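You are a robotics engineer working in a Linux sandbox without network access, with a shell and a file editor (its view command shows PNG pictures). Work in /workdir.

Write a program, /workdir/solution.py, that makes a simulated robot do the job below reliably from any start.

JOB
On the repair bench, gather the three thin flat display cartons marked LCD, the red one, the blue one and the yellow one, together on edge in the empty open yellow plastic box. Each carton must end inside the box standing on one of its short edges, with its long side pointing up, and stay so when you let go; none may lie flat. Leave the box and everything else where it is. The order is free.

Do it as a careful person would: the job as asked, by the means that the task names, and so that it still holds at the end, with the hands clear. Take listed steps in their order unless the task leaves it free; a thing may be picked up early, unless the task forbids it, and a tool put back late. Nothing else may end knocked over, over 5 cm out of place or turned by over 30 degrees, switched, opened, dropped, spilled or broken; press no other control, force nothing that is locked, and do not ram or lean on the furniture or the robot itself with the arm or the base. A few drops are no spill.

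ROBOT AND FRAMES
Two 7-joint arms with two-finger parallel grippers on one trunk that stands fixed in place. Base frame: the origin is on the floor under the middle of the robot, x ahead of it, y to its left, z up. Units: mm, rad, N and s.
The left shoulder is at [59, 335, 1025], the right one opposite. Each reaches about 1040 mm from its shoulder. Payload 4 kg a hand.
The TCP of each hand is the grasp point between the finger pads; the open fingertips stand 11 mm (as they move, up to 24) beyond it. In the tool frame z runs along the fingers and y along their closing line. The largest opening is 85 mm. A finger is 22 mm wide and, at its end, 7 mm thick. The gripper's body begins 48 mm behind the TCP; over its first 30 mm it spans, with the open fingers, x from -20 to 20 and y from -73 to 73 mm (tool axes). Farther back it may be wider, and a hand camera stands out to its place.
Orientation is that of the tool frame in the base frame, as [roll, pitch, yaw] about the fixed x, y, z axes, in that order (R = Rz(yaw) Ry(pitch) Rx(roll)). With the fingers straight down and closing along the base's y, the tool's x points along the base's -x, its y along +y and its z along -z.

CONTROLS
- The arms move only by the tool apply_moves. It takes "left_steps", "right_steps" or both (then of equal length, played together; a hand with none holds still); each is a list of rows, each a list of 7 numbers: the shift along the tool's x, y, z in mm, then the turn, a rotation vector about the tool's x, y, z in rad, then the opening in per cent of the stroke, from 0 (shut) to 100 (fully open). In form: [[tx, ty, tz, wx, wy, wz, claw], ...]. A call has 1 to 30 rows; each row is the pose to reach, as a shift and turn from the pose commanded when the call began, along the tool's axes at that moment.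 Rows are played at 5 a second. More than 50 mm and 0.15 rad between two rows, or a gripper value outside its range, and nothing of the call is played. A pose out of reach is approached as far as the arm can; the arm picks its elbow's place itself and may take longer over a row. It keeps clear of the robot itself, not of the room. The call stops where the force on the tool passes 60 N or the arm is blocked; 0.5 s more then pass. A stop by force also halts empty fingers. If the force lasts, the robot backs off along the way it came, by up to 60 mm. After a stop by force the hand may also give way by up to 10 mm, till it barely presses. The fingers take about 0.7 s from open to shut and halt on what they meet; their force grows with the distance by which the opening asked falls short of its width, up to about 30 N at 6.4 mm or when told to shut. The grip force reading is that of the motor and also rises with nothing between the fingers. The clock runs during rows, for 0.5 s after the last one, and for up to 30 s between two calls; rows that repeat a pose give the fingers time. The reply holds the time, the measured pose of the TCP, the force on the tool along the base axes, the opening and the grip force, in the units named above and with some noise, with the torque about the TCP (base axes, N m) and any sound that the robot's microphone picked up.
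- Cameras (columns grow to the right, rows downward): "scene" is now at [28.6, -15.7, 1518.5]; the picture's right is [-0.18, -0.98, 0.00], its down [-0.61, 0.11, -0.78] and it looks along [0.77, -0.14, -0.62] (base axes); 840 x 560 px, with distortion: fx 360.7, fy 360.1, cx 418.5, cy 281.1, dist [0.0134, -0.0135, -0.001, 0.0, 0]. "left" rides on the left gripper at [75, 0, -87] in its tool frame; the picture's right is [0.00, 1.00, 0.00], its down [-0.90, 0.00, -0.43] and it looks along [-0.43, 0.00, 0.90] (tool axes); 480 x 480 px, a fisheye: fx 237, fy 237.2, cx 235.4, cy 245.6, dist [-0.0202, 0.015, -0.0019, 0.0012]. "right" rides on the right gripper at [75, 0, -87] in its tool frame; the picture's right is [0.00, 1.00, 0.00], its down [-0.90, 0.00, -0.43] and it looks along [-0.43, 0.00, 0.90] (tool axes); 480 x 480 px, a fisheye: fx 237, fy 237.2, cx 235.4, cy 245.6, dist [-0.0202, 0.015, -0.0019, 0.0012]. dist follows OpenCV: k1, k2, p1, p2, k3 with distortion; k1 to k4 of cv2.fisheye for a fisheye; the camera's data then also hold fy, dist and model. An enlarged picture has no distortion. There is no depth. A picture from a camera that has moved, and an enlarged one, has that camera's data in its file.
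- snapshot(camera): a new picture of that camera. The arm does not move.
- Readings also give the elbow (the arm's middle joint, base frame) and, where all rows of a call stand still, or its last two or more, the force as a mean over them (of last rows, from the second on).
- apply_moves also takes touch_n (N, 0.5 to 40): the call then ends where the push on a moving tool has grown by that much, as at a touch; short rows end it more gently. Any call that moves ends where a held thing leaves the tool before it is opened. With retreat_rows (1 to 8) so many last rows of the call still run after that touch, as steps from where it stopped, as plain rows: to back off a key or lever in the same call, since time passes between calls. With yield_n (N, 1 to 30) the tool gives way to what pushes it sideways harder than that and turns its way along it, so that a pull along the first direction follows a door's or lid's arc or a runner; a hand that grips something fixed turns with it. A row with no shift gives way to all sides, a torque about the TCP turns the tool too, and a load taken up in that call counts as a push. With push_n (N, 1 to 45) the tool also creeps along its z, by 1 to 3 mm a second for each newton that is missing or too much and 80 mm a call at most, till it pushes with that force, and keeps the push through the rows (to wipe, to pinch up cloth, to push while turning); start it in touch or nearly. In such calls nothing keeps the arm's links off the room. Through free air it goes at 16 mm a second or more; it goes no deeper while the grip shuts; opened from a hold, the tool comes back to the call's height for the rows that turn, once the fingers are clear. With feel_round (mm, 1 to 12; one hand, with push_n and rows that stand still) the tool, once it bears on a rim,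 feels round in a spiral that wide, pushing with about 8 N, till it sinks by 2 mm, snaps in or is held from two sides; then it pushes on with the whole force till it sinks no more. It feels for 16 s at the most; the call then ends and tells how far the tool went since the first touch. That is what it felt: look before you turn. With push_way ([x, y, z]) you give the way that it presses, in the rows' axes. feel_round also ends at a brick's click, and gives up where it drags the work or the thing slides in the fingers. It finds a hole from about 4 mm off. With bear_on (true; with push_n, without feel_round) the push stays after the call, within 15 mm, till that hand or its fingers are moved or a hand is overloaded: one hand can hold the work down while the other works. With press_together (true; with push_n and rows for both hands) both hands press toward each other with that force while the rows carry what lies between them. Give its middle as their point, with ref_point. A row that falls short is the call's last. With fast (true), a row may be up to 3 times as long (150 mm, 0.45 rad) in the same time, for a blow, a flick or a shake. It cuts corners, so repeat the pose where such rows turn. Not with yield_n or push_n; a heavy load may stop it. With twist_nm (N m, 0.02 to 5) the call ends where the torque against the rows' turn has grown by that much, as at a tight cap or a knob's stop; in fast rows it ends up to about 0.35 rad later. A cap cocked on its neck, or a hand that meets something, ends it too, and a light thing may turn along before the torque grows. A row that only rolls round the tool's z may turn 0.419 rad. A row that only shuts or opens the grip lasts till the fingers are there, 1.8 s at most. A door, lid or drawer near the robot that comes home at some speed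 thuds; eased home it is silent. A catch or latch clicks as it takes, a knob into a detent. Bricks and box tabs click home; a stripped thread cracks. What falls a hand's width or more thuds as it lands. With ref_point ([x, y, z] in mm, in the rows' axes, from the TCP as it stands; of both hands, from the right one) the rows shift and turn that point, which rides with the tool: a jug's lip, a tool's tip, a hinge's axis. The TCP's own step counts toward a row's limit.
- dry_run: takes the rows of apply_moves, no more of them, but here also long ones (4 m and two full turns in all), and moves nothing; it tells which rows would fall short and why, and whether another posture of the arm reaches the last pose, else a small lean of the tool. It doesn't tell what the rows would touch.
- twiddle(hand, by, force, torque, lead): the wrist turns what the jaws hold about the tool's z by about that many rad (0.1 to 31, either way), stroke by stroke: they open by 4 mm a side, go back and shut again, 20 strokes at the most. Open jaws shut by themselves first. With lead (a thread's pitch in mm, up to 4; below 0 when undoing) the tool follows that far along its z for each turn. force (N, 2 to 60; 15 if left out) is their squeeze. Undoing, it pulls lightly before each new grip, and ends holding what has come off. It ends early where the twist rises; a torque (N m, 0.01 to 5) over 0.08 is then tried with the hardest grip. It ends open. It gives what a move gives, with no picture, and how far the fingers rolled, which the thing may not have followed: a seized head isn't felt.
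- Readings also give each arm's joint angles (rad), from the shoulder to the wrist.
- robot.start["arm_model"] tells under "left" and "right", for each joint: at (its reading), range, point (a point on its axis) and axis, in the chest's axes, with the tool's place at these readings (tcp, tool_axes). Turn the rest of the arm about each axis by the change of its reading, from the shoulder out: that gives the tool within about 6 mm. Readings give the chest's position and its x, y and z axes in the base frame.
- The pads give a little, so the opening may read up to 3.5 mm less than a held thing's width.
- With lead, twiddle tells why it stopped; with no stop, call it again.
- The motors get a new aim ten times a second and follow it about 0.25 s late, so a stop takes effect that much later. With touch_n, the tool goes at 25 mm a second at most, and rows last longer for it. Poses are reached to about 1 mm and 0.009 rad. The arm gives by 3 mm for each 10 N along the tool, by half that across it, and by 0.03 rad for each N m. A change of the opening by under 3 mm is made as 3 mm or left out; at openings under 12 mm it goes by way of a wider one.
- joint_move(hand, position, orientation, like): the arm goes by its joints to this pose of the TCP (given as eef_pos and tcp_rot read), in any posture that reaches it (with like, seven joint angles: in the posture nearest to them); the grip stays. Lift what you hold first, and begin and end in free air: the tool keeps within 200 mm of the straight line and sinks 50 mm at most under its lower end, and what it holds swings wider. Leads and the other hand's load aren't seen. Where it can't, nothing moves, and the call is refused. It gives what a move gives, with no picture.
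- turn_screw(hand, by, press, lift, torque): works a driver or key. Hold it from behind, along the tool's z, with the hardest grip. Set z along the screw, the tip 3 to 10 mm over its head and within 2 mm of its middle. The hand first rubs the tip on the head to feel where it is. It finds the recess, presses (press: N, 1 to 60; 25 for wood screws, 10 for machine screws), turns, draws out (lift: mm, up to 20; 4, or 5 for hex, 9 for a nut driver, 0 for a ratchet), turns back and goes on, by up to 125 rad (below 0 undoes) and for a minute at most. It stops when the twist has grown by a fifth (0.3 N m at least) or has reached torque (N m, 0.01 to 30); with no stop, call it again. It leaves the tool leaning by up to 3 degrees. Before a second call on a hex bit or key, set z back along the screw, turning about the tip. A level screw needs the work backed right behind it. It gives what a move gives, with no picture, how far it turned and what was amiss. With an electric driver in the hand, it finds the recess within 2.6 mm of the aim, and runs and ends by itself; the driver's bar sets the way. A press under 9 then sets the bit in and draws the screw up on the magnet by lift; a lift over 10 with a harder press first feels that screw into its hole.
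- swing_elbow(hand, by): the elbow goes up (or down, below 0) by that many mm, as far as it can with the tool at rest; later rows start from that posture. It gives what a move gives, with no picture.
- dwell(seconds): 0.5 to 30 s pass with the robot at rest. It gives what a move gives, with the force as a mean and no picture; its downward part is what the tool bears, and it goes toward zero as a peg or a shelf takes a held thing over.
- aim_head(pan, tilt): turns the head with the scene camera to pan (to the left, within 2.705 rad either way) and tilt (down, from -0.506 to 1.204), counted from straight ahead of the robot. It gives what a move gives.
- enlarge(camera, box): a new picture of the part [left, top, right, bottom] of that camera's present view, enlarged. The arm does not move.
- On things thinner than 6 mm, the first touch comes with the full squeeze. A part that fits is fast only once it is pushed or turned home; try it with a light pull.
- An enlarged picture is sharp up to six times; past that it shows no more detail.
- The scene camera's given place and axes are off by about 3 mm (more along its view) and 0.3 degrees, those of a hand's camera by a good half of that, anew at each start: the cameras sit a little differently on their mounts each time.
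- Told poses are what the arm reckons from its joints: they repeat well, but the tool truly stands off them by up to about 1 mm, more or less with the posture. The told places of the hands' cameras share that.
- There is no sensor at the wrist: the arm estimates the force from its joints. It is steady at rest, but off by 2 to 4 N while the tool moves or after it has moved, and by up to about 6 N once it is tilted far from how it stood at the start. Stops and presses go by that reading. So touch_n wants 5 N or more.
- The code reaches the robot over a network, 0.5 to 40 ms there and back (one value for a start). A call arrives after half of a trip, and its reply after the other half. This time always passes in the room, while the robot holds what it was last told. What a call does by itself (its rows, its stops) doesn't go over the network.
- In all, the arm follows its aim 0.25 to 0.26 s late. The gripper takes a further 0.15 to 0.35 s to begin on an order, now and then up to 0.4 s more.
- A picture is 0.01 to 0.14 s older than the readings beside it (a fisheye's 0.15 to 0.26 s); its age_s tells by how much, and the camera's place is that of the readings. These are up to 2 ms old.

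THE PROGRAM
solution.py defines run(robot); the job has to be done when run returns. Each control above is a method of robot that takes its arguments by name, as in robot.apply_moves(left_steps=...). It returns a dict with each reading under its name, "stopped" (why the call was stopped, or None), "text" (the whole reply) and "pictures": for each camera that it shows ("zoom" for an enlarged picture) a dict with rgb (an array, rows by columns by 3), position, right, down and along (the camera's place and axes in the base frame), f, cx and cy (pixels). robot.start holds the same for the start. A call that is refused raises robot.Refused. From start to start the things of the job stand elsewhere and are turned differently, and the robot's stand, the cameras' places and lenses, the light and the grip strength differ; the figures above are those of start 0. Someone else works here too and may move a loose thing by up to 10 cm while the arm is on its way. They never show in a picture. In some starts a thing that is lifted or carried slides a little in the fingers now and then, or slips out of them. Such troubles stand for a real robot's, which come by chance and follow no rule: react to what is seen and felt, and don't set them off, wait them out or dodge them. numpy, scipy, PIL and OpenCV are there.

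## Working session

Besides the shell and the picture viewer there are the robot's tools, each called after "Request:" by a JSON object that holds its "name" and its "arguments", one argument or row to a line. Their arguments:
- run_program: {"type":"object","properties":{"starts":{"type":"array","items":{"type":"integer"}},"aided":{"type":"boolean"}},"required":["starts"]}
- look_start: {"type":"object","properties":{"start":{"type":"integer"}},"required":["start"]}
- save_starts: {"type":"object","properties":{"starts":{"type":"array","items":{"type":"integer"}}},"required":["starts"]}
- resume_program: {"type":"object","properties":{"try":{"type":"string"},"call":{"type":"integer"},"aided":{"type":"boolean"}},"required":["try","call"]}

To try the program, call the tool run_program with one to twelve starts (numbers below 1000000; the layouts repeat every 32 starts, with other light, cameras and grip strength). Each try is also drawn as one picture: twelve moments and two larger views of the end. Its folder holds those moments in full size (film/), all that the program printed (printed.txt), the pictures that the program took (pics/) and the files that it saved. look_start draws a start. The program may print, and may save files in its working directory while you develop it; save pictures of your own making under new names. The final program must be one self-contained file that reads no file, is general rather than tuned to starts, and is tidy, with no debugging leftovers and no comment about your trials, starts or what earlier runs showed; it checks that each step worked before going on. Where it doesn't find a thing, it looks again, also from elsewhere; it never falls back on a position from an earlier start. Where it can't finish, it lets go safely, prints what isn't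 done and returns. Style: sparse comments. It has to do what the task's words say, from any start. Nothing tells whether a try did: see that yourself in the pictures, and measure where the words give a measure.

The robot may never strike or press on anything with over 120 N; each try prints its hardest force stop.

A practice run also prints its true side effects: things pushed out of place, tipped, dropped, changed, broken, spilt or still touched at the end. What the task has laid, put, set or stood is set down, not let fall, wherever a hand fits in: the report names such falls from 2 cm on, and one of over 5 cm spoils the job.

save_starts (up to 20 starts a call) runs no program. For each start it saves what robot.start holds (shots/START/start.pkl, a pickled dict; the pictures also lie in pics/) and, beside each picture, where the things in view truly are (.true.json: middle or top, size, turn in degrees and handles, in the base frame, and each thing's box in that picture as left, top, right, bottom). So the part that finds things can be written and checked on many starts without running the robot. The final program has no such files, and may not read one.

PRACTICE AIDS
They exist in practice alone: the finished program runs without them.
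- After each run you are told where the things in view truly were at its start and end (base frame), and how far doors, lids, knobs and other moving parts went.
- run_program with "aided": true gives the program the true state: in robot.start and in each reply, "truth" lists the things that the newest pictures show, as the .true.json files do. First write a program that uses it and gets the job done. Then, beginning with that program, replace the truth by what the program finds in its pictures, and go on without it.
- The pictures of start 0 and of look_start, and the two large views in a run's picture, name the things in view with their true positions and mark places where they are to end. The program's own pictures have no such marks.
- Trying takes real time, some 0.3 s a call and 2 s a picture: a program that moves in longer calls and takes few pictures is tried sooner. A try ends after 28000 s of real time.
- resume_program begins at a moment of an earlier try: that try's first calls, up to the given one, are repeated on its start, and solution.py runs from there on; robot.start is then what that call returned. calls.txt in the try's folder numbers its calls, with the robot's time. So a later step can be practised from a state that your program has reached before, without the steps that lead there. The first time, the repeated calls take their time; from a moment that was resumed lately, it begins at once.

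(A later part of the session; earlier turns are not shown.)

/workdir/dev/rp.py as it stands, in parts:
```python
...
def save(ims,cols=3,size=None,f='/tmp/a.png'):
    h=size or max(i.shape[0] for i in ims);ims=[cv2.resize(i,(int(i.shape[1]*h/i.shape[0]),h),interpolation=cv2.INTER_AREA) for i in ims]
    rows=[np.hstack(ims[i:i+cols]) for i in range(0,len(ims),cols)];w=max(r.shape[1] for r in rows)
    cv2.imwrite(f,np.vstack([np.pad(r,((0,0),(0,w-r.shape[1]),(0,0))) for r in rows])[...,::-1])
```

Request:
{"name": "run_program", "arguments": {
  "starts": [3001,3104,3207,3310,3413,3516,3619,3722,3825,3928,4031,4134]
}}

```text
start 3001: the program ran to its end; ended at 292 s after 194 calls; force stops 0; side effects: none; picture: runs/022_start3001/film.png
truly, at the start (base frame, mm): display carton middle [768.0, 184.0, 812.0], turned -111.0 degrees; dead cell box top [822.0, -29.0, 804.0], turned 8.0 degrees; display carton middle [873.0, -265.0, 812.0], turned 139.0 degrees; display carton middle [897.0, 442.0, 812.0], turned 158.0 degrees
truly, at the end (base frame, mm): display carton middle [836.0, -25.0, 889.0], turned -173.0 degrees; dead cell box top [822.0, -29.0, 804.0], turned 8.0 degrees; display carton middle [817.0, -95.0, 889.0], turned -173.0 degrees; display carton middle [800.0, 35.0, 889.0], turned -173.0 degrees
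truly, parts that move: tool drawer slides from 0 (shut) to 340 (open) mm: 0 at the start, 0 to 0 on the way, 0 at the end; left cupboard door turns from 0 (shut) to 100 (open) degrees: 0 at the start, 0 to 0 on the way, 0 at the end; multimeter dial turns from 0 (shut) to 60 (open) degrees: 0 at the start, 0 to 0 on the way, 0 at the end; display drawer slides from 0 (shut) to 340 (open) mm: 0 at the start, 0 to 0 on the way, 0 at the end
All three cartons stand in the box.

start 3104: the program ran to its end; ended at 297 s after 202 calls; force stops 0; side effects: none; picture: runs/022_start3104/film.png
truly, at the start (base frame, mm): display carton middle [827.0, 148.0, 812.0], turned -111.0 degrees; dead cell box top [854.0, -45.0, 804.0], turned 71.0 degrees; display carton middle [904.0, -350.0, 812.0], turned 66.0 degrees; display carton middle [886.0, 446.0, 812.0], turned -19.0 degrees
truly, at the end (base frame, mm): display carton middle [872.0, -48.0, 889.0], turned 162.0 degrees; dead cell box top [854.0, -45.0, 804.0], turned 71.0 degrees; display carton middle [807.0, -74.0, 889.0], turned -18.0 degrees; display carton middle [836.0, 12.0, 889.0], turned -17.0 degrees
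truly, parts that move: tool drawer slides from 0 (shut) to 340 (open) mm: 0 at the start, 0 to 0 on the way, 0 at the end; left cupboard door turns from 0 (shut) to 100 (open) degrees: 0 at the start, 0 to 0 on the way, 0 at the end; multimeter dial turns from 0 (shut) to 60 (open) degrees: 0 at the start, 0 to 0 on the way, 0 at the end; display drawer slides from 0 (shut) to 340 (open) mm: 0 at the start, 0 to 0 on the way, 0 at the end
All three cartons stand in the box.

start 3207: the program ran to its end; ended at 393 s after 259 calls; force stops 0; side effects: none; picture: runs/022_start3207/film.png
truly, at the start (base frame, mm): display carton middle [898.0, 178.0, 812.0], turned -81.0 degrees; dead cell box top [833.0, -60.0, 804.0], turned -82.0 degrees; display carton middle [886.0, -333.0, 812.0], turned 170.0 degrees; display carton middle [799.0, 342.0, 812.0], turned 24.0 degrees; used-battery box middle [833.0, -60.0, 835.0], turned -82.0 degrees
truly, at the end (base frame, mm): display carton middle [848.0, -59.0, 889.0], turned 7.0 degrees; dead cell box top [833.0, -60.0, 804.0], turned -82.0 degrees; display carton middle [800.0, -110.0, 889.0], turned -173.0 degrees; display carton middle [786.0, -18.0, 889.0], turned 7.0 degrees
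truly, parts that move: tool drawer slides from 0 (shut) to 340 (open) mm: 0 at the start, 0 to 0 on the way, 0 at the end; left cupboard door turns from 0 (shut) to 100 (open) degrees: 0 at the start, 0 to 0 on the way, 0 at the end; display drawer slides from 0 (shut) to 340 (open) mm: 0 at the start, 0 to 0 on the way, 0 at the end
Looking again: the yellow carton has slipped out.
All three cartons stand in the box.

start 3310: the program ran to its end; ended at 295 s after 192 calls; force stops 0; side effects: none; picture: runs/022_start3310/film.png
truly, at the start (base frame, mm): display carton middle [905.0, 88.0, 812.0], turned 99.0 degrees; dead cell box top [844.0, -111.0, 804.0], turned 126.0 degrees; display carton middle [864.0, -437.0, 812.0], turned 134.0 degrees; display carton middle [850.0, 265.0, 812.0], turned 18.0 degrees
truly, at the end (base frame, mm): display carton middle [886.0, -114.0, 889.0], turned 173.0 degrees; dead cell box top [844.0, -111.0, 804.0], turned 126.0 degrees; display carton middle [828.0, -151.0, 889.0], turned 162.0 degrees; display carton middle [872.0, -64.0, 889.0], turned -17.0 degrees
truly, parts that move: tool drawer slides from 0 (shut) to 340 (open) mm: 0 at the start, 0 to 0 on the way, 0 at the end; tare key slides from 0 (shut) to 2 (open) mm: -0 at the start, -0 to -0 on the way, -0 at the end; right cupboard door turns from 0 (shut) to 100 (open) degrees: 0 at the start, 0 to 0 on the way, 0 at the end; display drawer slides from 0 (shut) to 340 (open) mm: 0 at the start, 0 to 0 on the way, 0 at the end
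All three cartons stand in the box.

start 3413: the program ran to its end; ended at 376 s after 252 calls; force stops 0; side effects: none; picture: runs/022_start3413/film.png
truly, at the start (base frame, mm): display carton middle [817.0, 160.0, 812.0], turned 82.0 degrees; dead cell box top [824.0, -55.0, 804.0], turned 1.0 degrees; display carton middle [777.0, -248.0, 812.0], turned -97.0 degrees; display carton middle [836.0, 447.0, 812.0], turned -55.0 degrees
truly, at the end (base frame, mm): display carton middle [823.0, -51.0, 889.0], turned -7.0 degrees; dead cell box top [824.0, -55.0, 804.0], turned 1.0 degrees; display carton middle [839.0, -116.0, 889.0], turned 177.0 degrees; display carton middle [807.0, 10.0, 889.0], turned 0.0 degrees
truly, parts that move: left cupboard door turns from 0 (shut) to 100 (open) degrees: 0 at the start, 0 to 0 on the way, 0 at the end; tool drawer slides from 0 (shut) to 340 (open) mm: 0 at the start, 0 to 0 on the way, 0 at the end; multimeter dial turns from 0 (shut) to 60 (open) degrees: 0 at the start, 0 to 0 on the way, 0 at the end; display drawer slides from 0 (shut) to 340 (open) mm: 0 at the start, 0 to 0 on the way, 0 at the end
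Looking again: the yellow carton has slipped out.
All three cartons stand in the box.

start 3516: the program ran to its end; ended at 374 s after 242 calls; force stops 0; side effects: none; picture: runs/022_start3516/film.png
truly, at the start (base frame, mm): display carton middle [873.0, 103.0, 812.0], turned -89.0 degrees; dead cell box top [920.0, -50.0, 804.0], turned -90.0 degrees; display carton middle [833.0, -298.0, 812.0], turned -144.0 degrees; display carton middle [937.0, 295.0, 812.0], turned -44.0 degrees
truly, at the end (base frame, mm): display carton middle [939.0, -49.0, 889.0], turned 0.0 degrees; dead cell box top [920.0, -50.0, 804.0], turned -90.0 degrees; display carton middle [887.0, -94.0, 889.0], turned 180.0 degrees; display carton middle [887.0, 1.0, 889.0], turned 0.0 degrees
truly, parts that move: tool drawer slides from 0 (shut) to 340 (open) mm: 0 at the start, 0 to 0 on the way, 0 at the end; left cupboard door turns from 0 (shut) to 100 (open) degrees: 0 at the start, 0 to 0 on the way, 0 at the end; display drawer slides from 0 (shut) to 340 (open) mm: 0 at the start, 0 to 0 on the way, 0 at the end
Looking again: the yellow carton has slipped out.
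All three cartons stand in the box.

start 3619: the program ran to its end; ended at 307 s after 205 calls; force stops 0; side effects: none; picture: runs/022_start3619/film.png
truly, at the start (base frame, mm): display carton middle [900.0, 182.0, 812.0], turned 168.0 degrees; dead cell box top [848.0, -93.0, 804.0], turned 96.0 degrees; display carton middle [775.0, -421.0, 812.0], turned 92.0 degrees; display carton middle [873.0, 415.0, 812.0], turned 105.0 degrees; used-battery box middle [848.0, -93.0, 835.0], turned 96.0 degrees
truly, at the end (base frame, mm): display carton middle [866.0, -91.0, 889.0], turned -173.0 degrees; dead cell box top [848.0, -93.0, 804.0], turned 96.0 degrees; display carton middle [820.0, -141.0, 889.0], turned -173.0 degrees; display carton middle [808.0, -51.0, 889.0], turned -173.0 degrees
truly, parts that move: tool drawer slides from 0 (shut) to 340 (open) mm: 0 at the start, 0 to 0 on the way, 0 at the end; display drawer slides from 0 (shut) to 340 (open) mm: 0 at the start, 0 to 0 on the way, 0 at the end; tare key slides from 0 (shut) to 2 (open) mm: -0 at the start, -0 to -0 on the way, -0 at the end; left cupboard door turns from 0 (shut) to 100 (open) degrees: 0 at the start, 0 to 0 on the way, 0 at the end; multimeter dial turns from 0 (shut) to 60 (open) degrees: 0 at the start, 0 to 0 on the way, 0 at the end
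All three cartons stand in the box.

start 3722: the program ran to its end; ended at 297 s after 194 calls; force stops 0; side effects: none; picture: runs/022_start3722/film.png
truly, at the start (base frame, mm): display carton middle [870.0, 158.0, 812.0], turned -97.0 degrees; dead cell box top [803.0, -75.0, 804.0], turned -101.0 degrees; display carton middle [830.0, -366.0, 812.0], turned -12.0 degrees; display carton middle [833.0, 320.0, 812.0], turned -27.0 degrees
truly, at the end (base frame, mm): display carton middle [823.0, -75.0, 889.0], turned 170.0 degrees; dead cell box top [803.0, -75.0, 804.0], turned -101.0 degrees; display carton middle [758.0, -110.0, 889.0], turned -10.0 degrees; display carton middle [777.0, -21.0, 889.0], turned -11.0 degrees
truly, parts that move: tool drawer slides from 0 (shut) to 340 (open) mm: 0 at the start, 0 to 0 on the way, 0 at the end; tare key slides from 0 (shut) to 2 (open) mm: -0 at the start, -0 to -0 on the way, -0 at the end; left cupboard door turns from 0 (shut) to 100 (open) degrees: 0 at the start, 0 to 0 on the way, 0 at the end; display drawer slides from 0 (shut) to 340 (open) mm: 0 at the start, 0 to 0 on the way, 0 at the end
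All three cartons stand in the box.

start 3825: the program ran to its end; ended at 303 s after 204 calls; force stops 0; side effects: none; picture: runs/022_start3825/film.png
truly, at the start (base frame, mm): display carton middle [837.0, 135.0, 812.0], turned 44.0 degrees; dead cell box top [820.0, -77.0, 804.0], turned 4.0 degrees; display carton middle [953.0, -412.0, 812.0], turned -93.0 degrees; display carton middle [818.0, 424.0, 812.0], turned -125.0 degrees; used-battery box middle [820.0, -77.0, 835.0], turned 4.0 degrees
truly, at the end (base frame, mm): display carton middle [836.0, -73.0, 889.0], turned 4.0 degrees; dead cell box top [820.0, -77.0, 804.0], turned 4.0 degrees; display carton middle [815.0, -139.0, 889.0], turned -176.0 degrees; display carton middle [803.0, -10.0, 889.0], turned -176.0 degrees
truly, parts that move: tool drawer slides from 0 (shut) to 340 (open) mm: 0 at the start, 0 to 0 on the way, 0 at the end; tare key slides from 0 (shut) to 2 (open) mm: -0 at the start, -0 to -0 on the way, -0 at the end; right cupboard door turns from 0 (shut) to 100 (open) degrees: 0 at the start, 0 to 0 on the way, 0 at the end; left cupboard door turns from 0 (shut) to 100 (open) degrees: 0 at the start, 0 to 0 on the way, 0 at the end; display drawer slides from 0 (shut) to 340 (open) mm: 0 at the start, 0 to 0 on the way, 0 at the end; multimeter dial turns from 0 (shut) to 60 (open) degrees: 0 at the start, 0 to 0 on the way, 0 at the end
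All three cartons stand in the box.

start 3928: the program ran to its end; ended at 320 s after 208 calls; force stops 0; side effects: none; picture: runs/022_start3928/film.png
truly, at the start (base frame, mm): display carton middle [780.0, 200.0, 812.0], turned -90.0 degrees; dead cell box top [815.0, 17.0, 804.0], turned 36.0 degrees; display carton middle [813.0, -255.0, 812.0], turned 180.0 degrees; display carton middle [783.0, 364.0, 812.0], turned -39.0 degrees; used-battery box middle [815.0, 17.0, 835.0], turned 36.0 degrees
truly, at the end (base frame, mm): display carton middle [823.0, 21.0, 889.0], turned 28.0 degrees; dead cell box top [815.0, 17.0, 804.0], turned 36.0 degrees; display carton middle [843.0, -38.0, 889.0], turned -152.0 degrees; display carton middle [768.0, 55.0, 889.0], turned 28.0 degrees
truly, parts that move: tool drawer slides from 0 (shut) to 340 (open) mm: 0 at the start, 0 to 0 on the way, 0 at the end; left cupboard door turns from 0 (shut) to 100 (open) degrees: 0 at the start, 0 to 0 on the way, 0 at the end; display drawer slides from 0 (shut) to 340 (open) mm: 0 at the start, 0 to 0 on the way, 0 at the end; multimeter dial turns from 0 (shut) to 60 (open) degrees: 0 at the start, 0 to 0 on the way, 0 at the end
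All three cartons stand in the box.

start 4031: the program ran to its end; ended at 318 s after 209 calls; force stops 0; side effects: none; picture: runs/022_start4031/film.png
truly, at the start (base frame, mm): display carton middle [880.0, 150.0, 812.0], turned -90.0 degrees; display carton middle [917.0, -333.0, 812.0], turned -179.0 degrees; display carton middle [842.0, 315.0, 812.0], turned 57.0 degrees
truly, at the end (base frame, mm): display carton middle [945.0, -53.0, 889.0], turned -14.0 degrees; display carton middle [906.0, -112.0, 889.0], turned 166.0 degrees; display carton middle [938.0, 18.0, 889.0], turned -14.0 degrees
truly, parts that move: tool drawer slides from 0 (shut) to 340 (open) mm: 0 at the start, 0 to 0 on the way, 0 at the end; right cupboard door turns from 0 (shut) to 100 (open) degrees: 0 at the start, 0 to 0 on the way, 0 at the end; display drawer slides from 0 (shut) to 340 (open) mm: 0 at the start, 0 to 0 on the way, 0 at the end
All three cartons stand in the box.

start 4134: the program ran to its end; ended at 314 s after 205 calls; force stops 0; side effects: none; picture: runs/022_start4134/film.png
truly, at the start (base frame, mm): display carton middle [830.0, 150.0, 812.0], turned -90.0 degrees; dead cell box top [833.0, -51.0, 804.0], turned -153.0 degrees; display carton middle [849.0, -327.0, 812.0], turned -1.0 degrees; display carton middle [766.0, 340.0, 812.0], turned -20.0 degrees
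truly, at the end (base frame, mm): display carton middle [845.0, -44.0, 889.0], turned 14.0 degrees; dead cell box top [833.0, -51.0, 804.0], turned -153.0 degrees; display carton middle [850.0, -112.0, 889.0], turned 21.0 degrees; display carton middle [790.0, 1.0, 889.0], turned 24.0 degrees
truly, parts that move: tool drawer slides from 0 (shut) to 340 (open) mm: 0 at the start, 0 to 0 on the way, 0 at the end; tare key slides from 0 (shut) to 2 (open) mm: -0 at the start, -0 to -0 on the way, -0 at the end; right cupboard door turns from 0 (shut) to 100 (open) degrees: 0 at the start, 0 to 0 on the way, 0 at the end; display drawer slides from 0 (shut) to 340 (open) mm: 0 at the start, 0 to 0 on the way, 0 at the end
All three cartons stand in the box.
```

```bash
cd /workdir && ls runs/022_start4031 runs/022_start4031/film; python3 - <<'E'
import glob
from PIL import Image, ImageDraw
ds=sorted(glob.glob('runs/022_start*'))
M=Image.new('RGB',(4*400,3*320),'white')
for i,d in enumerate(ds):
    z=sorted(glob.glob(d+'/pics/*zoom.png'))
    im=Image.open(z[-4]).convert('RGB'); im.thumbnail((400,320))
    ImageDraw.Draw(im).text((4,4),d[-4:],fill='magenta')
    M.paste(im,((i%4)*400,(i//4)*320))
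M.save('/tmp/m022.png')
E
```

```text
runs/022_start4031:
calls.txt
film
film.png
pics
printed.txt
solution.py

runs/022_start4031/film:
00_0s.png
01_15s.png
02_35s.png
03_52s.png
04_73s.png
05_94s.png
06_119s.png
07_153s.png
08_187s.png
09_227s.png
10_270s.png
11_318s.png
```

View /tmp/m022.png

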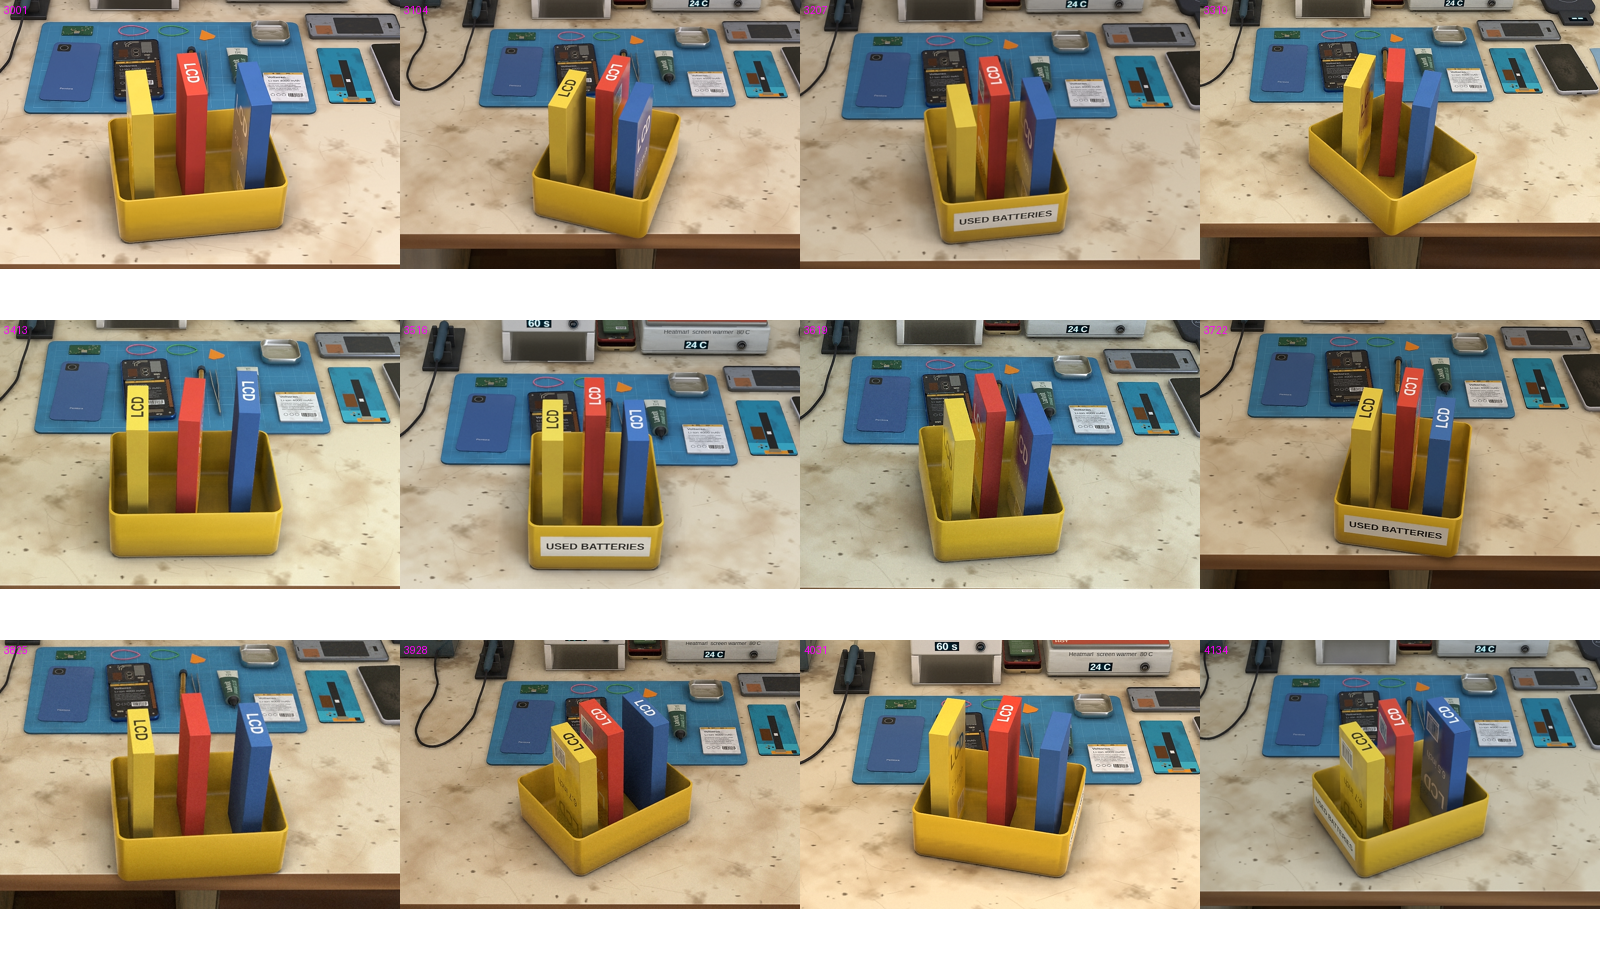

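Request:
{"name": "run_program", "arguments": {
  "starts": [5121,5154,5188,5221,5256,5289,5323,5356,5389,5423,5456,5490]
}}

```text
start 5121: the program ran to its end; ended at 287 s after 193 calls; force stops 0; side effects: none; picture: runs/023_start5121/film.png
truly, at the start (base frame, mm): display carton middle [780.0, 200.0, 812.0], turned -90.0 degrees; dead cell box top [762.0, 8.0, 804.0], turned -98.0 degrees; display carton middle [799.0, -277.0, 812.0], turned 39.0 degrees; display carton middle [839.0, 344.0, 812.0], turned 57.0 degrees
truly, at the end (base frame, mm): display carton middle [779.0, 7.0, 889.0], turned -7.0 degrees; dead cell box top [762.0, 8.0, 804.0], turned -98.0 degrees; display carton middle [721.0, -32.0, 889.0], turned -7.0 degrees; display carton middle [732.0, 59.0, 889.0], turned -7.0 degrees
truly, parts that move: tool drawer slides from 0 (shut) to 340 (open) mm: 0 at the start, 0 to 0 on the way, 0 at the end; tare key slides from 0 (shut) to 2 (open) mm: -0 at the start, -0 to -0 on the way, -0 at the end; right cupboard door turns from 0 (shut) to 100 (open) degrees: 0 at the start, 0 to 0 on the way, 0 at the end; left cupboard door turns from 0 (shut) to 100 (open) degrees: 0 at the start, 0 to 0 on the way, 0 at the end
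All three cartons stand in the box.

start 5154: the program ran to its end; ended at 340 s after 214 calls; force stops 0; side effects: none; picture: runs/023_start5154/film.png
truly, at the start (base frame, mm): display carton middle [789.0, 157.0, 812.0], turned -97.0 degrees; dead cell box top [864.0, -77.0, 804.0], turned -115.0 degrees; display carton middle [806.0, -421.0, 812.0], turned 31.0 degrees; display carton middle [856.0, 328.0, 812.0], turned 19.0 degrees
truly, at the end (base frame, mm): display carton middle [880.0, -84.0, 889.0], turned 156.0 degrees; dead cell box top [864.0, -77.0, 804.0], turned -115.0 degrees; display carton middle [813.0, -103.0, 889.0], turned -25.0 degrees; display carton middle [851.0, -21.0, 889.0], turned -24.0 degrees
truly, parts that move: tool drawer slides from 0 (shut) to 340 (open) mm: 0 at the start, 0 to 0 on the way, 0 at the end; tare key slides from 0 (shut) to 2 (open) mm: -0 at the start, -0 to -0 on the way, -0 at the end; right cupboard door turns from 0 (shut) to 100 (open) degrees: 0 at the start, 0 to 0 on the way, 0 at the end; left cupboard door turns from 0 (shut) to 100 (open) degrees: 0 at the start, 0 to 0 on the way, 0 at the end; display drawer slides from 0 (shut) to 340 (open) mm: 0 at the start, 0 to 0 on the way, 0 at the end
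All three cartons stand in the box.

start 5188: the program ran to its end; ended at 287 s after 199 calls; force stops 0; side effects: none; picture: runs/023_start5188/film.png
truly, at the start (base frame, mm): display carton middle [862.0, 158.0, 812.0], turned 1.0 degrees; dead cell box top [844.0, -48.0, 804.0], turned -76.0 degrees; display carton middle [809.0, -324.0, 812.0], turned -155.0 degrees; display carton middle [861.0, 382.0, 812.0], turned 59.0 degrees; used-battery box middle [844.0, -48.0, 835.0], turned -76.0 degrees
truly, at the end (base frame, mm): display carton middle [857.0, -45.0, 889.0], turned 14.0 degrees; dead cell box top [844.0, -48.0, 804.0], turned -76.0 degrees; display carton middle [820.0, -102.0, 889.0], turned -166.0 degrees; display carton middle [800.0, -12.0, 889.0], turned 14.0 degrees
truly, parts that move: tool drawer slides from 0 (shut) to 340 (open) mm: 0 at the start, 0 to 0 on the way, 0 at the end; tare key slides from 0 (shut) to 2 (open) mm: -0 at the start, -0 to -0 on the way, -0 at the end; left cupboard door turns from 0 (shut) to 100 (open) degrees: 0 at the start, 0 to 0 on the way, 0 at the end; right cupboard door turns from 0 (shut) to 100 (open) degrees: 0 at the start, 0 to 0 on the way, 0 at the end; multimeter dial turns from 0 (shut) to 60 (open) degrees: 0 at the start, 0 to 0 on the way, 0 at the end; display drawer slides from 0 (shut) to 340 (open) mm: 0 at the start, 0 to 0 on the way, 0 at the end
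All three cartons stand in the box.

start 5221: the program ran to its end; ended at 286 s after 192 calls; force stops 0; side effects: none; picture: runs/023_start5221/film.png
truly, at the start (base frame, mm): display carton middle [940.0, 80.0, 812.0], turned -86.0 degrees; dead cell box top [866.0, -120.0, 804.0], turned 72.0 degrees; display carton middle [923.0, -349.0, 812.0], turned 49.0 degrees; display carton middle [816.0, 321.0, 812.0], turned 149.0 degrees
truly, at the end (base frame, mm): display carton middle [881.0, -126.0, 889.0], turned -18.0 degrees; dead cell box top [866.0, -120.0, 804.0], turned 72.0 degrees; display carton middle [821.0, -153.0, 889.0], turned -17.0 degrees; display carton middle [847.0, -66.0, 889.0], turned 162.0 degrees
truly, parts that move: tool drawer slides from 0 (shut) to 340 (open) mm: 0 at the start, 0 to 0 on the way, 0 at the end; left cupboard door turns from 0 (shut) to 100 (open) degrees: 0 at the start, 0 to 0 on the way, 0 at the end; display drawer slides from 0 (shut) to 340 (open) mm: 0 at the start, 0 to 0 on the way, 0 at the end
All three cartons stand in the box.

start 5256: the program ran to its end; ended at 295 s after 193 calls; force stops 0; side effects: none; picture: runs/023_start5256/film.png
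truly, at the start (base frame, mm): display carton middle [806.0, 173.0, 812.0], turned -87.0 degrees; dead cell box top [834.0, -68.0, 804.0], turned -23.0 degrees; display carton middle [882.0, -401.0, 812.0], turned -128.0 degrees; display carton middle [872.0, 343.0, 812.0], turned 84.0 degrees
truly, at the end (base frame, mm): display carton middle [842.0, -74.0, 889.0], turned -21.0 degrees; dead cell box top [834.0, -68.0, 804.0], turned -23.0 degrees; display carton middle [793.0, -122.0, 889.0], turned 159.0 degrees; display carton middle [843.0, -4.0, 889.0], turned -24.0 degrees
truly, parts that move: tool drawer slides from 0 (shut) to 340 (open) mm: 0 at the start, 0 to 0 on the way, 0 at the end; tare key slides from 0 (shut) to 2 (open) mm: -0 at the start, -0 to -0 on the way, -0 at the end; right cupboard door turns from 0 (shut) to 100 (open) degrees: 0 at the start, 0 to 0 on the way, 0 at the end; left cupboard door turns from 0 (shut) to 100 (open) degrees: 0 at the start, 0 to 0 on the way, 0 at the end; display drawer slides from 0 (shut) to 340 (open) mm: 0 at the start, 0 to 0 on the way, 0 at the end
All three cartons stand in the box.

start 5289: the program ran to its end; ended at 397 s after 261 calls; force stops 0; side effects: none; picture: runs/023_start5289/film.png
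truly, at the start (base frame, mm): display carton middle [849.0, 116.0, 812.0], turned 100.0 degrees; dead cell box top [806.0, -60.0, 804.0], turned -2.0 degrees; display carton middle [830.0, -320.0, 812.0], turned 50.0 degrees; display carton middle [843.0, 353.0, 812.0], turned -68.0 degrees; used-battery box middle [806.0, -60.0, 835.0], turned -2.0 degrees
truly, at the end (base frame, mm): display carton middle [820.0, -60.0, 889.0], turned 177.0 degrees; dead cell box top [806.0, -60.0, 804.0], turned -2.0 degrees; display carton middle [789.0, -124.0, 889.0], turned -3.0 degrees; display carton middle [798.0, 4.0, 889.0], turned -4.0 degrees
truly, parts that move: tool drawer slides from 0 (shut) to 340 (open) mm: 0 at the start, 0 to 0 on the way, 0 at the end; left cupboard door turns from 0 (shut) to 100 (open) degrees: 0 at the start, 0 to 0 on the way, 0 at the end; display drawer slides from 0 (shut) to 340 (open) mm: 0 at the start, 0 to 0 on the way, 0 at the end; multimeter dial turns from 0 (shut) to 60 (open) degrees: 0 at the start, 0 to 0 on the way, 0 at the end
Looking again: the yellow carton has slipped out.
All three cartons stand in the box.

start 5323: the program ran to its end; ended at 323 s after 218 calls; force stops 0; side effects: none; picture: runs/023_start5323/film.png
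truly, at the start (base frame, mm): display carton middle [722.0, 153.0, 812.0], turned 50.0 degrees; dead cell box top [745.0, -46.0, 804.0], turned 98.0 degrees; display carton middle [842.0, -317.0, 812.0], turned 56.0 degrees; display carton middle [774.0, 408.0, 812.0], turned -139.0 degrees; used-battery box middle [745.0, -46.0, 835.0], turned 98.0 degrees
truly, at the end (base frame, mm): display carton middle [770.0, -39.0, 889.0], turned 7.0 degrees; dead cell box top [745.0, -46.0, 804.0], turned 98.0 degrees; display carton middle [717.0, -89.0, 889.0], turned 7.0 degrees; display carton middle [703.0, -3.0, 889.0], turned -173.0 degrees
truly, parts that move: tare key slides from 0 (shut) to 2 (open) mm: -0 at the start, -0 to -0 on the way, -0 at the end; right cupboard door turns from 0 (shut) to 100 (open) degrees: 0 at the start, 0 to 0 on the way, 0 at the end; left cupboard door turns from 0 (shut) to 100 (open) degrees: 0 at the start, 0 to 0 on the way, 0 at the end; tool drawer slides from 0 (shut) to 340 (open) mm: 0 at the start, 0 to 0 on the way, 0 at the end; multimeter dial turns from 0 (shut) to 60 (open) degrees: 0 at the start, 0 to 0 on the way, 0 at the end; display drawer slides from 0 (shut) to 340 (open) mm: 0 at the start, 0 to 0 on the way, 0 at the end
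All three cartons stand in the box.

start 5356: the program ran to its end; ended at 313 s after 219 calls; force stops 0; side effects: none; picture: runs/023_start5356/film.png
truly, at the start (base frame, mm): display carton middle [774.0, 158.0, 812.0], turned 173.0 degrees; dead cell box top [784.0, -72.0, 804.0], turned 113.0 degrees; display carton middle [745.0, -413.0, 812.0], turned 60.0 degrees; display carton middle [755.0, 361.0, 812.0], turned -138.0 degrees
truly, at the end (base frame, mm): display carton middle [800.0, -62.0, 889.0], turned -159.0 degrees; display carton middle [769.0, -126.0, 889.0], turned 21.0 degrees; display carton middle [731.0, -44.0, 889.0], turned -155.0 degrees
truly, parts that move: tool drawer slides from 0 (shut) to 340 (open) mm: 0 at the start, 0 to 0 on the way, 0 at the end; display drawer slides from 0 (shut) to 340 (open) mm: 0 at the start, 0 to 0 on the way, 0 at the end; tare key slides from 0 (shut) to 2 (open) mm: -0 at the start, -0 to -0 on the way, -0 at the end; left cupboard door turns from 0 (shut) to 100 (open) degrees: 0 at the start, 0 to 0 on the way, 0 at the end; right cupboard door turns from 0 (shut) to 100 (open) degrees: 0 at the start, 0 to 0 on the way, 0 at the end; multimeter dial turns from 0 (shut) to 60 (open) degrees: 0 at the start, 0 to 0 on the way, 0 at the end
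All three cartons stand in the box.

start 5389: the program ran to its end; ended at 297 s after 197 calls; force stops 0; side effects: none; picture: runs/023_start5389/film.png
truly, at the start (base frame, mm): display carton middle [955.0, 201.0, 812.0], turned 175.0 degrees; display carton middle [946.0, -306.0, 812.0], turned -8.0 degrees; display carton middle [816.0, 406.0, 812.0], turned 38.0 degrees; used-battery box middle [903.0, -69.0, 835.0], turned 162.0 degrees
truly, at the end (base frame, mm): display carton middle [905.0, -71.0, 889.0], turned 156.0 degrees; display carton middle [897.0, -133.0, 889.0], turned -21.0 degrees; display carton middle [910.0, -7.0, 889.0], turned -24.0 degrees
truly, parts that move: left cupboard door turns from 0 (shut) to 100 (open) degrees: 0 at the start, 0 to 0 on the way, 0 at the end; right cupboard door turns from 0 (shut) to 100 (open) degrees: 0 at the start, 0 to 0 on the way, 0 at the end; tare key slides from 0 (shut) to 2 (open) mm: -0 at the start, -0 to -0 on the way, -0 at the end; tool drawer slides from 0 (shut) to 340 (open) mm: 0 at the start, 0 to 0 on the way, 0 at the end; display drawer slides from 0 (shut) to 340 (open) mm: 0 at the start, 0 to 0 on the way, 0 at the end
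All three cartons stand in the box.

start 5423: the program ran to its end; ended at 294 s after 210 calls; force stops 0; side effects: none; picture: runs/023_start5423/film.png
truly, at the start (base frame, mm): display carton middle [730.0, 136.0, 812.0], turned -10.0 degrees; dead cell box top [816.0, -84.0, 804.0], turned -100.0 degrees; display carton middle [773.0, -347.0, 812.0], turned -83.0 degrees; display carton middle [731.0, 381.0, 812.0], turned -9.0 degrees
truly, at the end (base frame, mm): display carton middle [835.0, -88.0, 889.0], turned -11.0 degrees; dead cell box top [816.0, -84.0, 804.0], turned -100.0 degrees; display carton middle [773.0, -123.0, 889.0], turned -10.0 degrees; display carton middle [791.0, -35.0, 889.0], turned -10.0 degrees
truly, parts that move: tool drawer slides from 0 (shut) to 340 (open) mm: 0 at the start, 0 to 0 on the way, 0 at the end; left cupboard door turns from 0 (shut) to 100 (open) degrees: 0 at the start, 0 to 0 on the way, 0 at the end; display drawer slides from 0 (shut) to 340 (open) mm: 0 at the start, 0 to 0 on the way, 0 at the end; multimeter dial turns from 0 (shut) to 60 (open) degrees: 0 at the start, 0 to 0 on the way, 0 at the end
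All three cartons stand in the box.

start 5456: the program ran to its end; ended at 315 s after 207 calls; force stops 0; side effects: none; picture: runs/023_start5456/film.png
truly, at the start (base frame, mm): display carton middle [738.0, 169.0, 812.0], turned -95.0 degrees; dead cell box top [727.0, -27.0, 804.0], turned 167.0 degrees; display carton middle [755.0, -274.0, 812.0], turned -86.0 degrees; display carton middle [797.0, 325.0, 812.0], turned -121.0 degrees; used-battery box middle [727.0, -27.0, 835.0], turned 167.0 degrees
truly, at the end (base frame, mm): display carton middle [738.0, -29.0, 889.0], turned 166.0 degrees; dead cell box top [727.0, -27.0, 804.0], turned 167.0 degrees; display carton middle [695.0, -85.0, 889.0], turned -14.0 degrees; display carton middle [725.0, 42.0, 889.0], turned 166.0 degrees
truly, parts that move: tool drawer slides from 0 (shut) to 340 (open) mm: 0 at the start, 0 to 0 on the way, 0 at the end; left cupboard door turns from 0 (shut) to 100 (open) degrees: 0 at the start, 0 to 0 on the way, 0 at the end; display drawer slides from 0 (shut) to 340 (open) mm: 0 at the start, 0 to 0 on the way, 0 at the end
All three cartons stand in the box.

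start 5490: the program ran to its end; ended at 301 s after 210 calls; force stops 0; side effects: none; picture: runs/023_start5490/film.png
truly, at the start (base frame, mm): display carton middle [761.0, 122.0, 812.0], turned 48.0 degrees; dead cell box top [807.0, -89.0, 804.0], turned -177.0 degrees; display carton middle [807.0, -390.0, 812.0], turned -27.0 degrees; display carton middle [718.0, 366.0, 812.0], turned -20.0 degrees
truly, at the end (base frame, mm): display carton middle [817.0, -87.0, 889.0], turned 4.0 degrees; dead cell box top [807.0, -89.0, 804.0], turned -177.0 degrees; display carton middle [801.0, -155.0, 889.0], turned 3.0 degrees; display carton middle [788.0, -26.0, 889.0], turned 0.0 degrees
truly, parts that move: tool drawer slides from 0 (shut) to 340 (open) mm: 0 at the start, 0 to 0 on the way, 0 at the end; tare key slides from 0 (shut) to 2 (open) mm: -0 at the start, -0 to -0 on the way, -0 at the end; left cupboard door turns from 0 (shut) to 100 (open) degrees: 0 at the start, 0 to 0 on the way, 0 at the end; display drawer slides from 0 (shut) to 340 (open) mm: 0 at the start, 0 to 0 on the way, 0 at the end; multimeter dial turns from 0 (shut) to 60 (open) degrees: 0 at the start, 0 to 0 on the way, 0 at the end
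All three cartons stand in the box.
```

Request:
{"name": "run_program", "arguments": {
  "starts": [6419,6452,6486,6519,6554,6587,6621,6654]
}}

```text
start 6419: the program ran to its end; ended at 302 s after 202 calls; force stops 0; side effects: none; picture: runs/024_start6419/film.png
truly, at the start (base frame, mm): display carton middle [885.0, 246.0, 812.0], turned -87.0 degrees; dead cell box top [820.0, -52.0, 804.0], turned -158.0 degrees; display carton middle [853.0, -435.0, 812.0], turned -117.0 degrees; display carton middle [834.0, 392.0, 812.0], turned -64.0 degrees
truly, at the end (base frame, mm): display carton middle [828.0, -48.0, 889.0], turned 18.0 degrees; dead cell box top [820.0, -52.0, 804.0], turned -158.0 degrees; display carton middle [831.0, -117.0, 889.0], turned -159.0 degrees; display carton middle [784.0, 4.0, 889.0], turned 21.0 degrees
truly, parts that move: tool drawer slides from 0 (shut) to 340 (open) mm: 0 at the start, 0 to 0 on the way, 0 at the end; multimeter dial turns from 0 (shut) to 60 (open) degrees: 0 at the start, 0 to 0 on the way, 0 at the end; display drawer slides from 0 (shut) to 340 (open) mm: 0 at the start, 0 to 0 on the way, 0 at the end; tare key slides from 0 (shut) to 2 (open) mm: -0 at the start, -0 to -0 on the way, -0 at the end; right cupboard door turns from 0 (shut) to 100 (open) degrees: 0 at the start, 0 to 0 on the way, 0 at the end; left cupboard door turns from 0 (shut) to 100 (open) degrees: 0 at the start, 0 to 0 on the way, 0 at the end
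All three cartons stand in the box.

start 6452: the program ran to its end; ended at 307 s after 207 calls; force stops 0; side effects: none; picture: runs/024_start6452/film.png
truly, at the start (base frame, mm): display carton middle [830.0, 150.0, 812.0], turned -90.0 degrees; dead cell box top [828.0, -25.0, 804.0], turned -176.0 degrees; display carton middle [779.0, -290.0, 812.0], turned -63.0 degrees; display carton middle [852.0, 421.0, 812.0], turned -123.0 degrees; used-battery box middle [828.0, -25.0, 835.0], turned -176.0 degrees
truly, at the end (base frame, mm): display carton middle [840.0, -22.0, 889.0], turned 3.0 degrees; dead cell box top [828.0, -25.0, 804.0], turned -176.0 degrees; display carton middle [815.0, -90.0, 889.0], turned 4.0 degrees; display carton middle [810.0, 39.0, 889.0], turned -180.0 degrees
truly, parts that move: tool drawer slides from 0 (shut) to 340 (open) mm: 0 at the start, 0 to 0 on the way, 0 at the end; left cupboard door turns from 0 (shut) to 100 (open) degrees: 0 at the start, 0 to 0 on the way, 0 at the end; multimeter dial turns from 0 (shut) to 60 (open) degrees: 0 at the start, 0 to 0 on the way, 0 at the end; display drawer slides from 0 (shut) to 340 (open) mm: 0 at the start, 0 to 0 on the way, 0 at the end
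All three cartons stand in the box.

start 6486: the program ran to its end; ended at 308 s after 204 calls; force stops 0; side effects: none; picture: runs/024_start6486/film.png
truly, at the start (base frame, mm): display carton middle [914.0, 188.0, 812.0], turned -180.0 degrees; dead cell box top [902.0, -29.0, 804.0], turned 85.0 degrees; display carton middle [924.0, -276.0, 812.0], turned 129.0 degrees; display carton middle [882.0, 419.0, 812.0], turned -71.0 degrees
truly, at the end (base frame, mm): display carton middle [919.0, -30.0, 889.0], turned 177.0 degrees; dead cell box top [902.0, -29.0, 804.0], turned 85.0 degrees; display carton middle [862.0, -73.0, 889.0], turned 176.0 degrees; display carton middle [870.0, 17.0, 889.0], turned -4.0 degrees
truly, parts that move: tool drawer slides from 0 (shut) to 340 (open) mm: 0 at the start, 0 to 0 on the way, 0 at the end; left cupboard door turns from 0 (shut) to 100 (open) degrees: 0 at the start, 0 to 0 on the way, 0 at the end; multimeter dial turns from 0 (shut) to 60 (open) degrees: 0 at the start, 0 to 0 on the way, 0 at the end; display drawer slides from 0 (shut) to 340 (open) mm: 0 at the start, 0 to 0 on the way, 0 at the end
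All three cartons stand in the box.

start 6519: the program ran to its end; ended at 316 s after 217 calls; force stops 0; side effects: none; picture: runs/024_start6519/film.png
truly, at the start (base frame, mm): display carton middle [861.0, 123.0, 812.0], turned 88.0 degrees; dead cell box top [837.0, -58.0, 804.0], turned 116.0 degrees; display carton middle [786.0, -288.0, 812.0], turned -14.0 degrees; display carton middle [792.0, 317.0, 812.0], turned -97.0 degrees; used-battery box middle [837.0, -58.0, 835.0], turned 116.0 degrees
truly, at the end (base frame, mm): display carton middle [880.0, -64.0, 889.0], turned -7.0 degrees; dead cell box top [837.0, -58.0, 804.0], turned 116.0 degrees; display carton middle [828.0, -124.0, 889.0], turned 24.0 degrees; display carton middle [816.0, -25.0, 889.0], turned -155.0 degrees
truly, parts that move: left cupboard door turns from 0 (shut) to 100 (open) degrees: 0 at the start, 0 to 0 on the way, 0 at the end; tare key slides from 0 (shut) to 2 (open) mm: -0 at the start, -0 to -0 on the way, -0 at the end; tool drawer slides from 0 (shut) to 340 (open) mm: 0 at the start, 0 to 0 on the way, 0 at the end; display drawer slides from 0 (shut) to 340 (open) mm: 0 at the start, 0 to 0 on the way, 0 at the end
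All three cartons stand in the box.

start 6554: the program ran to its end; ended at 372 s after 232 calls; force stops 0; side effects: none; picture: runs/024_start6554/film.png
truly, at the start (base frame, mm): display carton middle [778.0, 95.0, 812.0], turned -85.0 degrees; dead cell box top [883.0, -68.0, 804.0], turned -92.0 degrees; display carton middle [749.0, -292.0, 812.0], turned 5.0 degrees; display carton middle [775.0, 327.0, 812.0], turned 99.0 degrees; used-battery box middle [883.0, -68.0, 835.0], turned -92.0 degrees
truly, at the end (base frame, mm): display carton middle [925.0, -20.0, 889.0], turned -4.0 degrees; dead cell box top [883.0, -68.0, 804.0], turned -92.0 degrees; display carton middle [916.0, -114.0, 889.0], turned -3.0 degrees; display carton middle [864.0, -69.0, 889.0], turned 176.0 degrees
truly, parts that move: tool drawer slides from 0 (shut) to 340 (open) mm: 0 at the start, 0 to 0 on the way, 0 at the end; right cupboard door turns from 0 (shut) to 100 (open) degrees: 0 at the start, 0 to 0 on the way, 0 at the end; tare key slides from 0 (shut) to 2 (open) mm: -0 at the start, -0 to -0 on the way, -0 at the end; left cupboard door turns from 0 (shut) to 100 (open) degrees: 0 at the start, 0 to 0 on the way, 0 at the end; display drawer slides from 0 (shut) to 340 (open) mm: 0 at the start, 0 to 0 on the way, 0 at the end; multimeter dial turns from 0 (shut) to 60 (open) degrees: 0 at the start, 0 to 0 on the way, 0 at the end
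All three cartons stand in the box.

start 6587: the program ran to its end; ended at 392 s after 245 calls; force stops 0; side effects: none; picture: runs/024_start6587/film.png
truly, at the start (base frame, mm): display carton middle [909.0, 194.0, 812.0], turned 180.0 degrees; dead cell box top [844.0, -44.0, 804.0], turned 95.0 degrees; display carton middle [806.0, -359.0, 812.0], turned 81.0 degrees; display carton middle [900.0, 432.0, 812.0], turned -151.0 degrees; used-battery box middle [844.0, -44.0, 835.0], turned 95.0 degrees
truly, at the end (base frame, mm): display carton middle [865.0, -40.0, 889.0], turned -173.0 degrees; dead cell box top [844.0, -45.0, 804.0], turned 96.0 degrees; display carton middle [813.0, -90.0, 889.0], turned 7.0 degrees; display carton middle [806.0, -1.0, 889.0], turned -172.0 degrees
truly, parts that move: tool drawer slides from 0 (shut) to 340 (open) mm: 0 at the start, 0 to 0 on the way, 0 at the end; tare key slides from 0 (shut) to 2 (open) mm: -0 at the start, -0 to -0 on the way, -0 at the end; left cupboard door turns from 0 (shut) to 100 (open) degrees: 0 at the start, 0 to 0 on the way, 0 at the end; right cupboard door turns from 0 (shut) to 100 (open) degrees: 0 at the start, 0 to 0 on the way, 0 at the end; multimeter dial turns from 0 (shut) to 60 (open) degrees: 0 at the start, 0 to 0 on the way, 0 at the end; display drawer slides from 0 (shut) to 340 (open) mm: 0 at the start, 0 to 0 on the way, 0 at the end
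Looking again: the red carton has slipped out.
All three cartons stand in the box.

start 6621: the program ran to its end; ended at 287 s after 191 calls; force stops 0; side effects: none; picture: runs/024_start6621/film.png
truly, at the start (base frame, mm): display carton middle [830.0, 150.0, 812.0], turned -90.0 degrees; dead cell box top [813.0, -22.0, 804.0], turned -15.0 degrees; display carton middle [889.0, -294.0, 812.0], turned 151.0 degrees; display carton middle [862.0, 303.0, 812.0], turned 121.0 degrees; used-battery box middle [813.0, -22.0, 835.0], turned -15.0 degrees
truly, at the end (base frame, mm): display carton middle [821.0, -22.0, 889.0], turned 166.0 degrees; dead cell box top [813.0, -22.0, 804.0], turned -15.0 degrees; display carton middle [783.0, -82.0, 889.0], turned 165.0 degrees; display carton middle [816.0, 43.0, 889.0], turned 162.0 degrees
truly, parts that move: tool drawer slides from 0 (shut) to 340 (open) mm: 0 at the start, 0 to 0 on the way, 0 at the end; left cupboard door turns from 0 (shut) to 100 (open) degrees: 0 at the start, 0 to 0 on the way, 0 at the end; display drawer slides from 0 (shut) to 340 (open) mm: 0 at the start, 0 to 0 on the way, 0 at the end
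All three cartons stand in the box.

start 6654: the program ran to its end; ended at 291 s after 194 calls; force stops 0; side effects: none; picture: runs/024_start6654/film.png
truly, at the start (base frame, mm): display carton middle [830.0, 111.0, 812.0], turned 96.0 degrees; dead cell box top [818.0, -45.0, 804.0], turned -82.0 degrees; display carton middle [879.0, -298.0, 812.0], turned -92.0 degrees; display carton middle [853.0, 405.0, 812.0], turned -68.0 degrees; used-battery box middle [818.0, -45.0, 835.0], turned -82.0 degrees
truly, at the end (base frame, mm): display carton middle [836.0, -43.0, 889.0], turned -173.0 degrees; dead cell box top [818.0, -45.0, 804.0], turned -82.0 degrees; display carton middle [789.0, -92.0, 889.0], turned -173.0 degrees; display carton middle [779.0, -3.0, 889.0], turned 7.0 degrees
truly, parts that move: tool drawer slides from 0 (shut) to 340 (open) mm: 0 at the start, 0 to 0 on the way, 0 at the end; left cupboard door turns from 0 (shut) to 100 (open) degrees: 0 at the start, 0 to 0 on the way, 0 at the end; right cupboard door turns from 0 (shut) to 100 (open) degrees: 0 at the start, 0 to 0 on the way, 0 at the end; multimeter dial turns from 0 (shut) to 60 (open) degrees: 0 at the start, 0 to 0 on the way, 0 at the end; display drawer slides from 0 (shut) to 340 (open) mm: 0 at the start, 0 to 0 on the way, 0 at the end
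All three cartons stand in the box.
```

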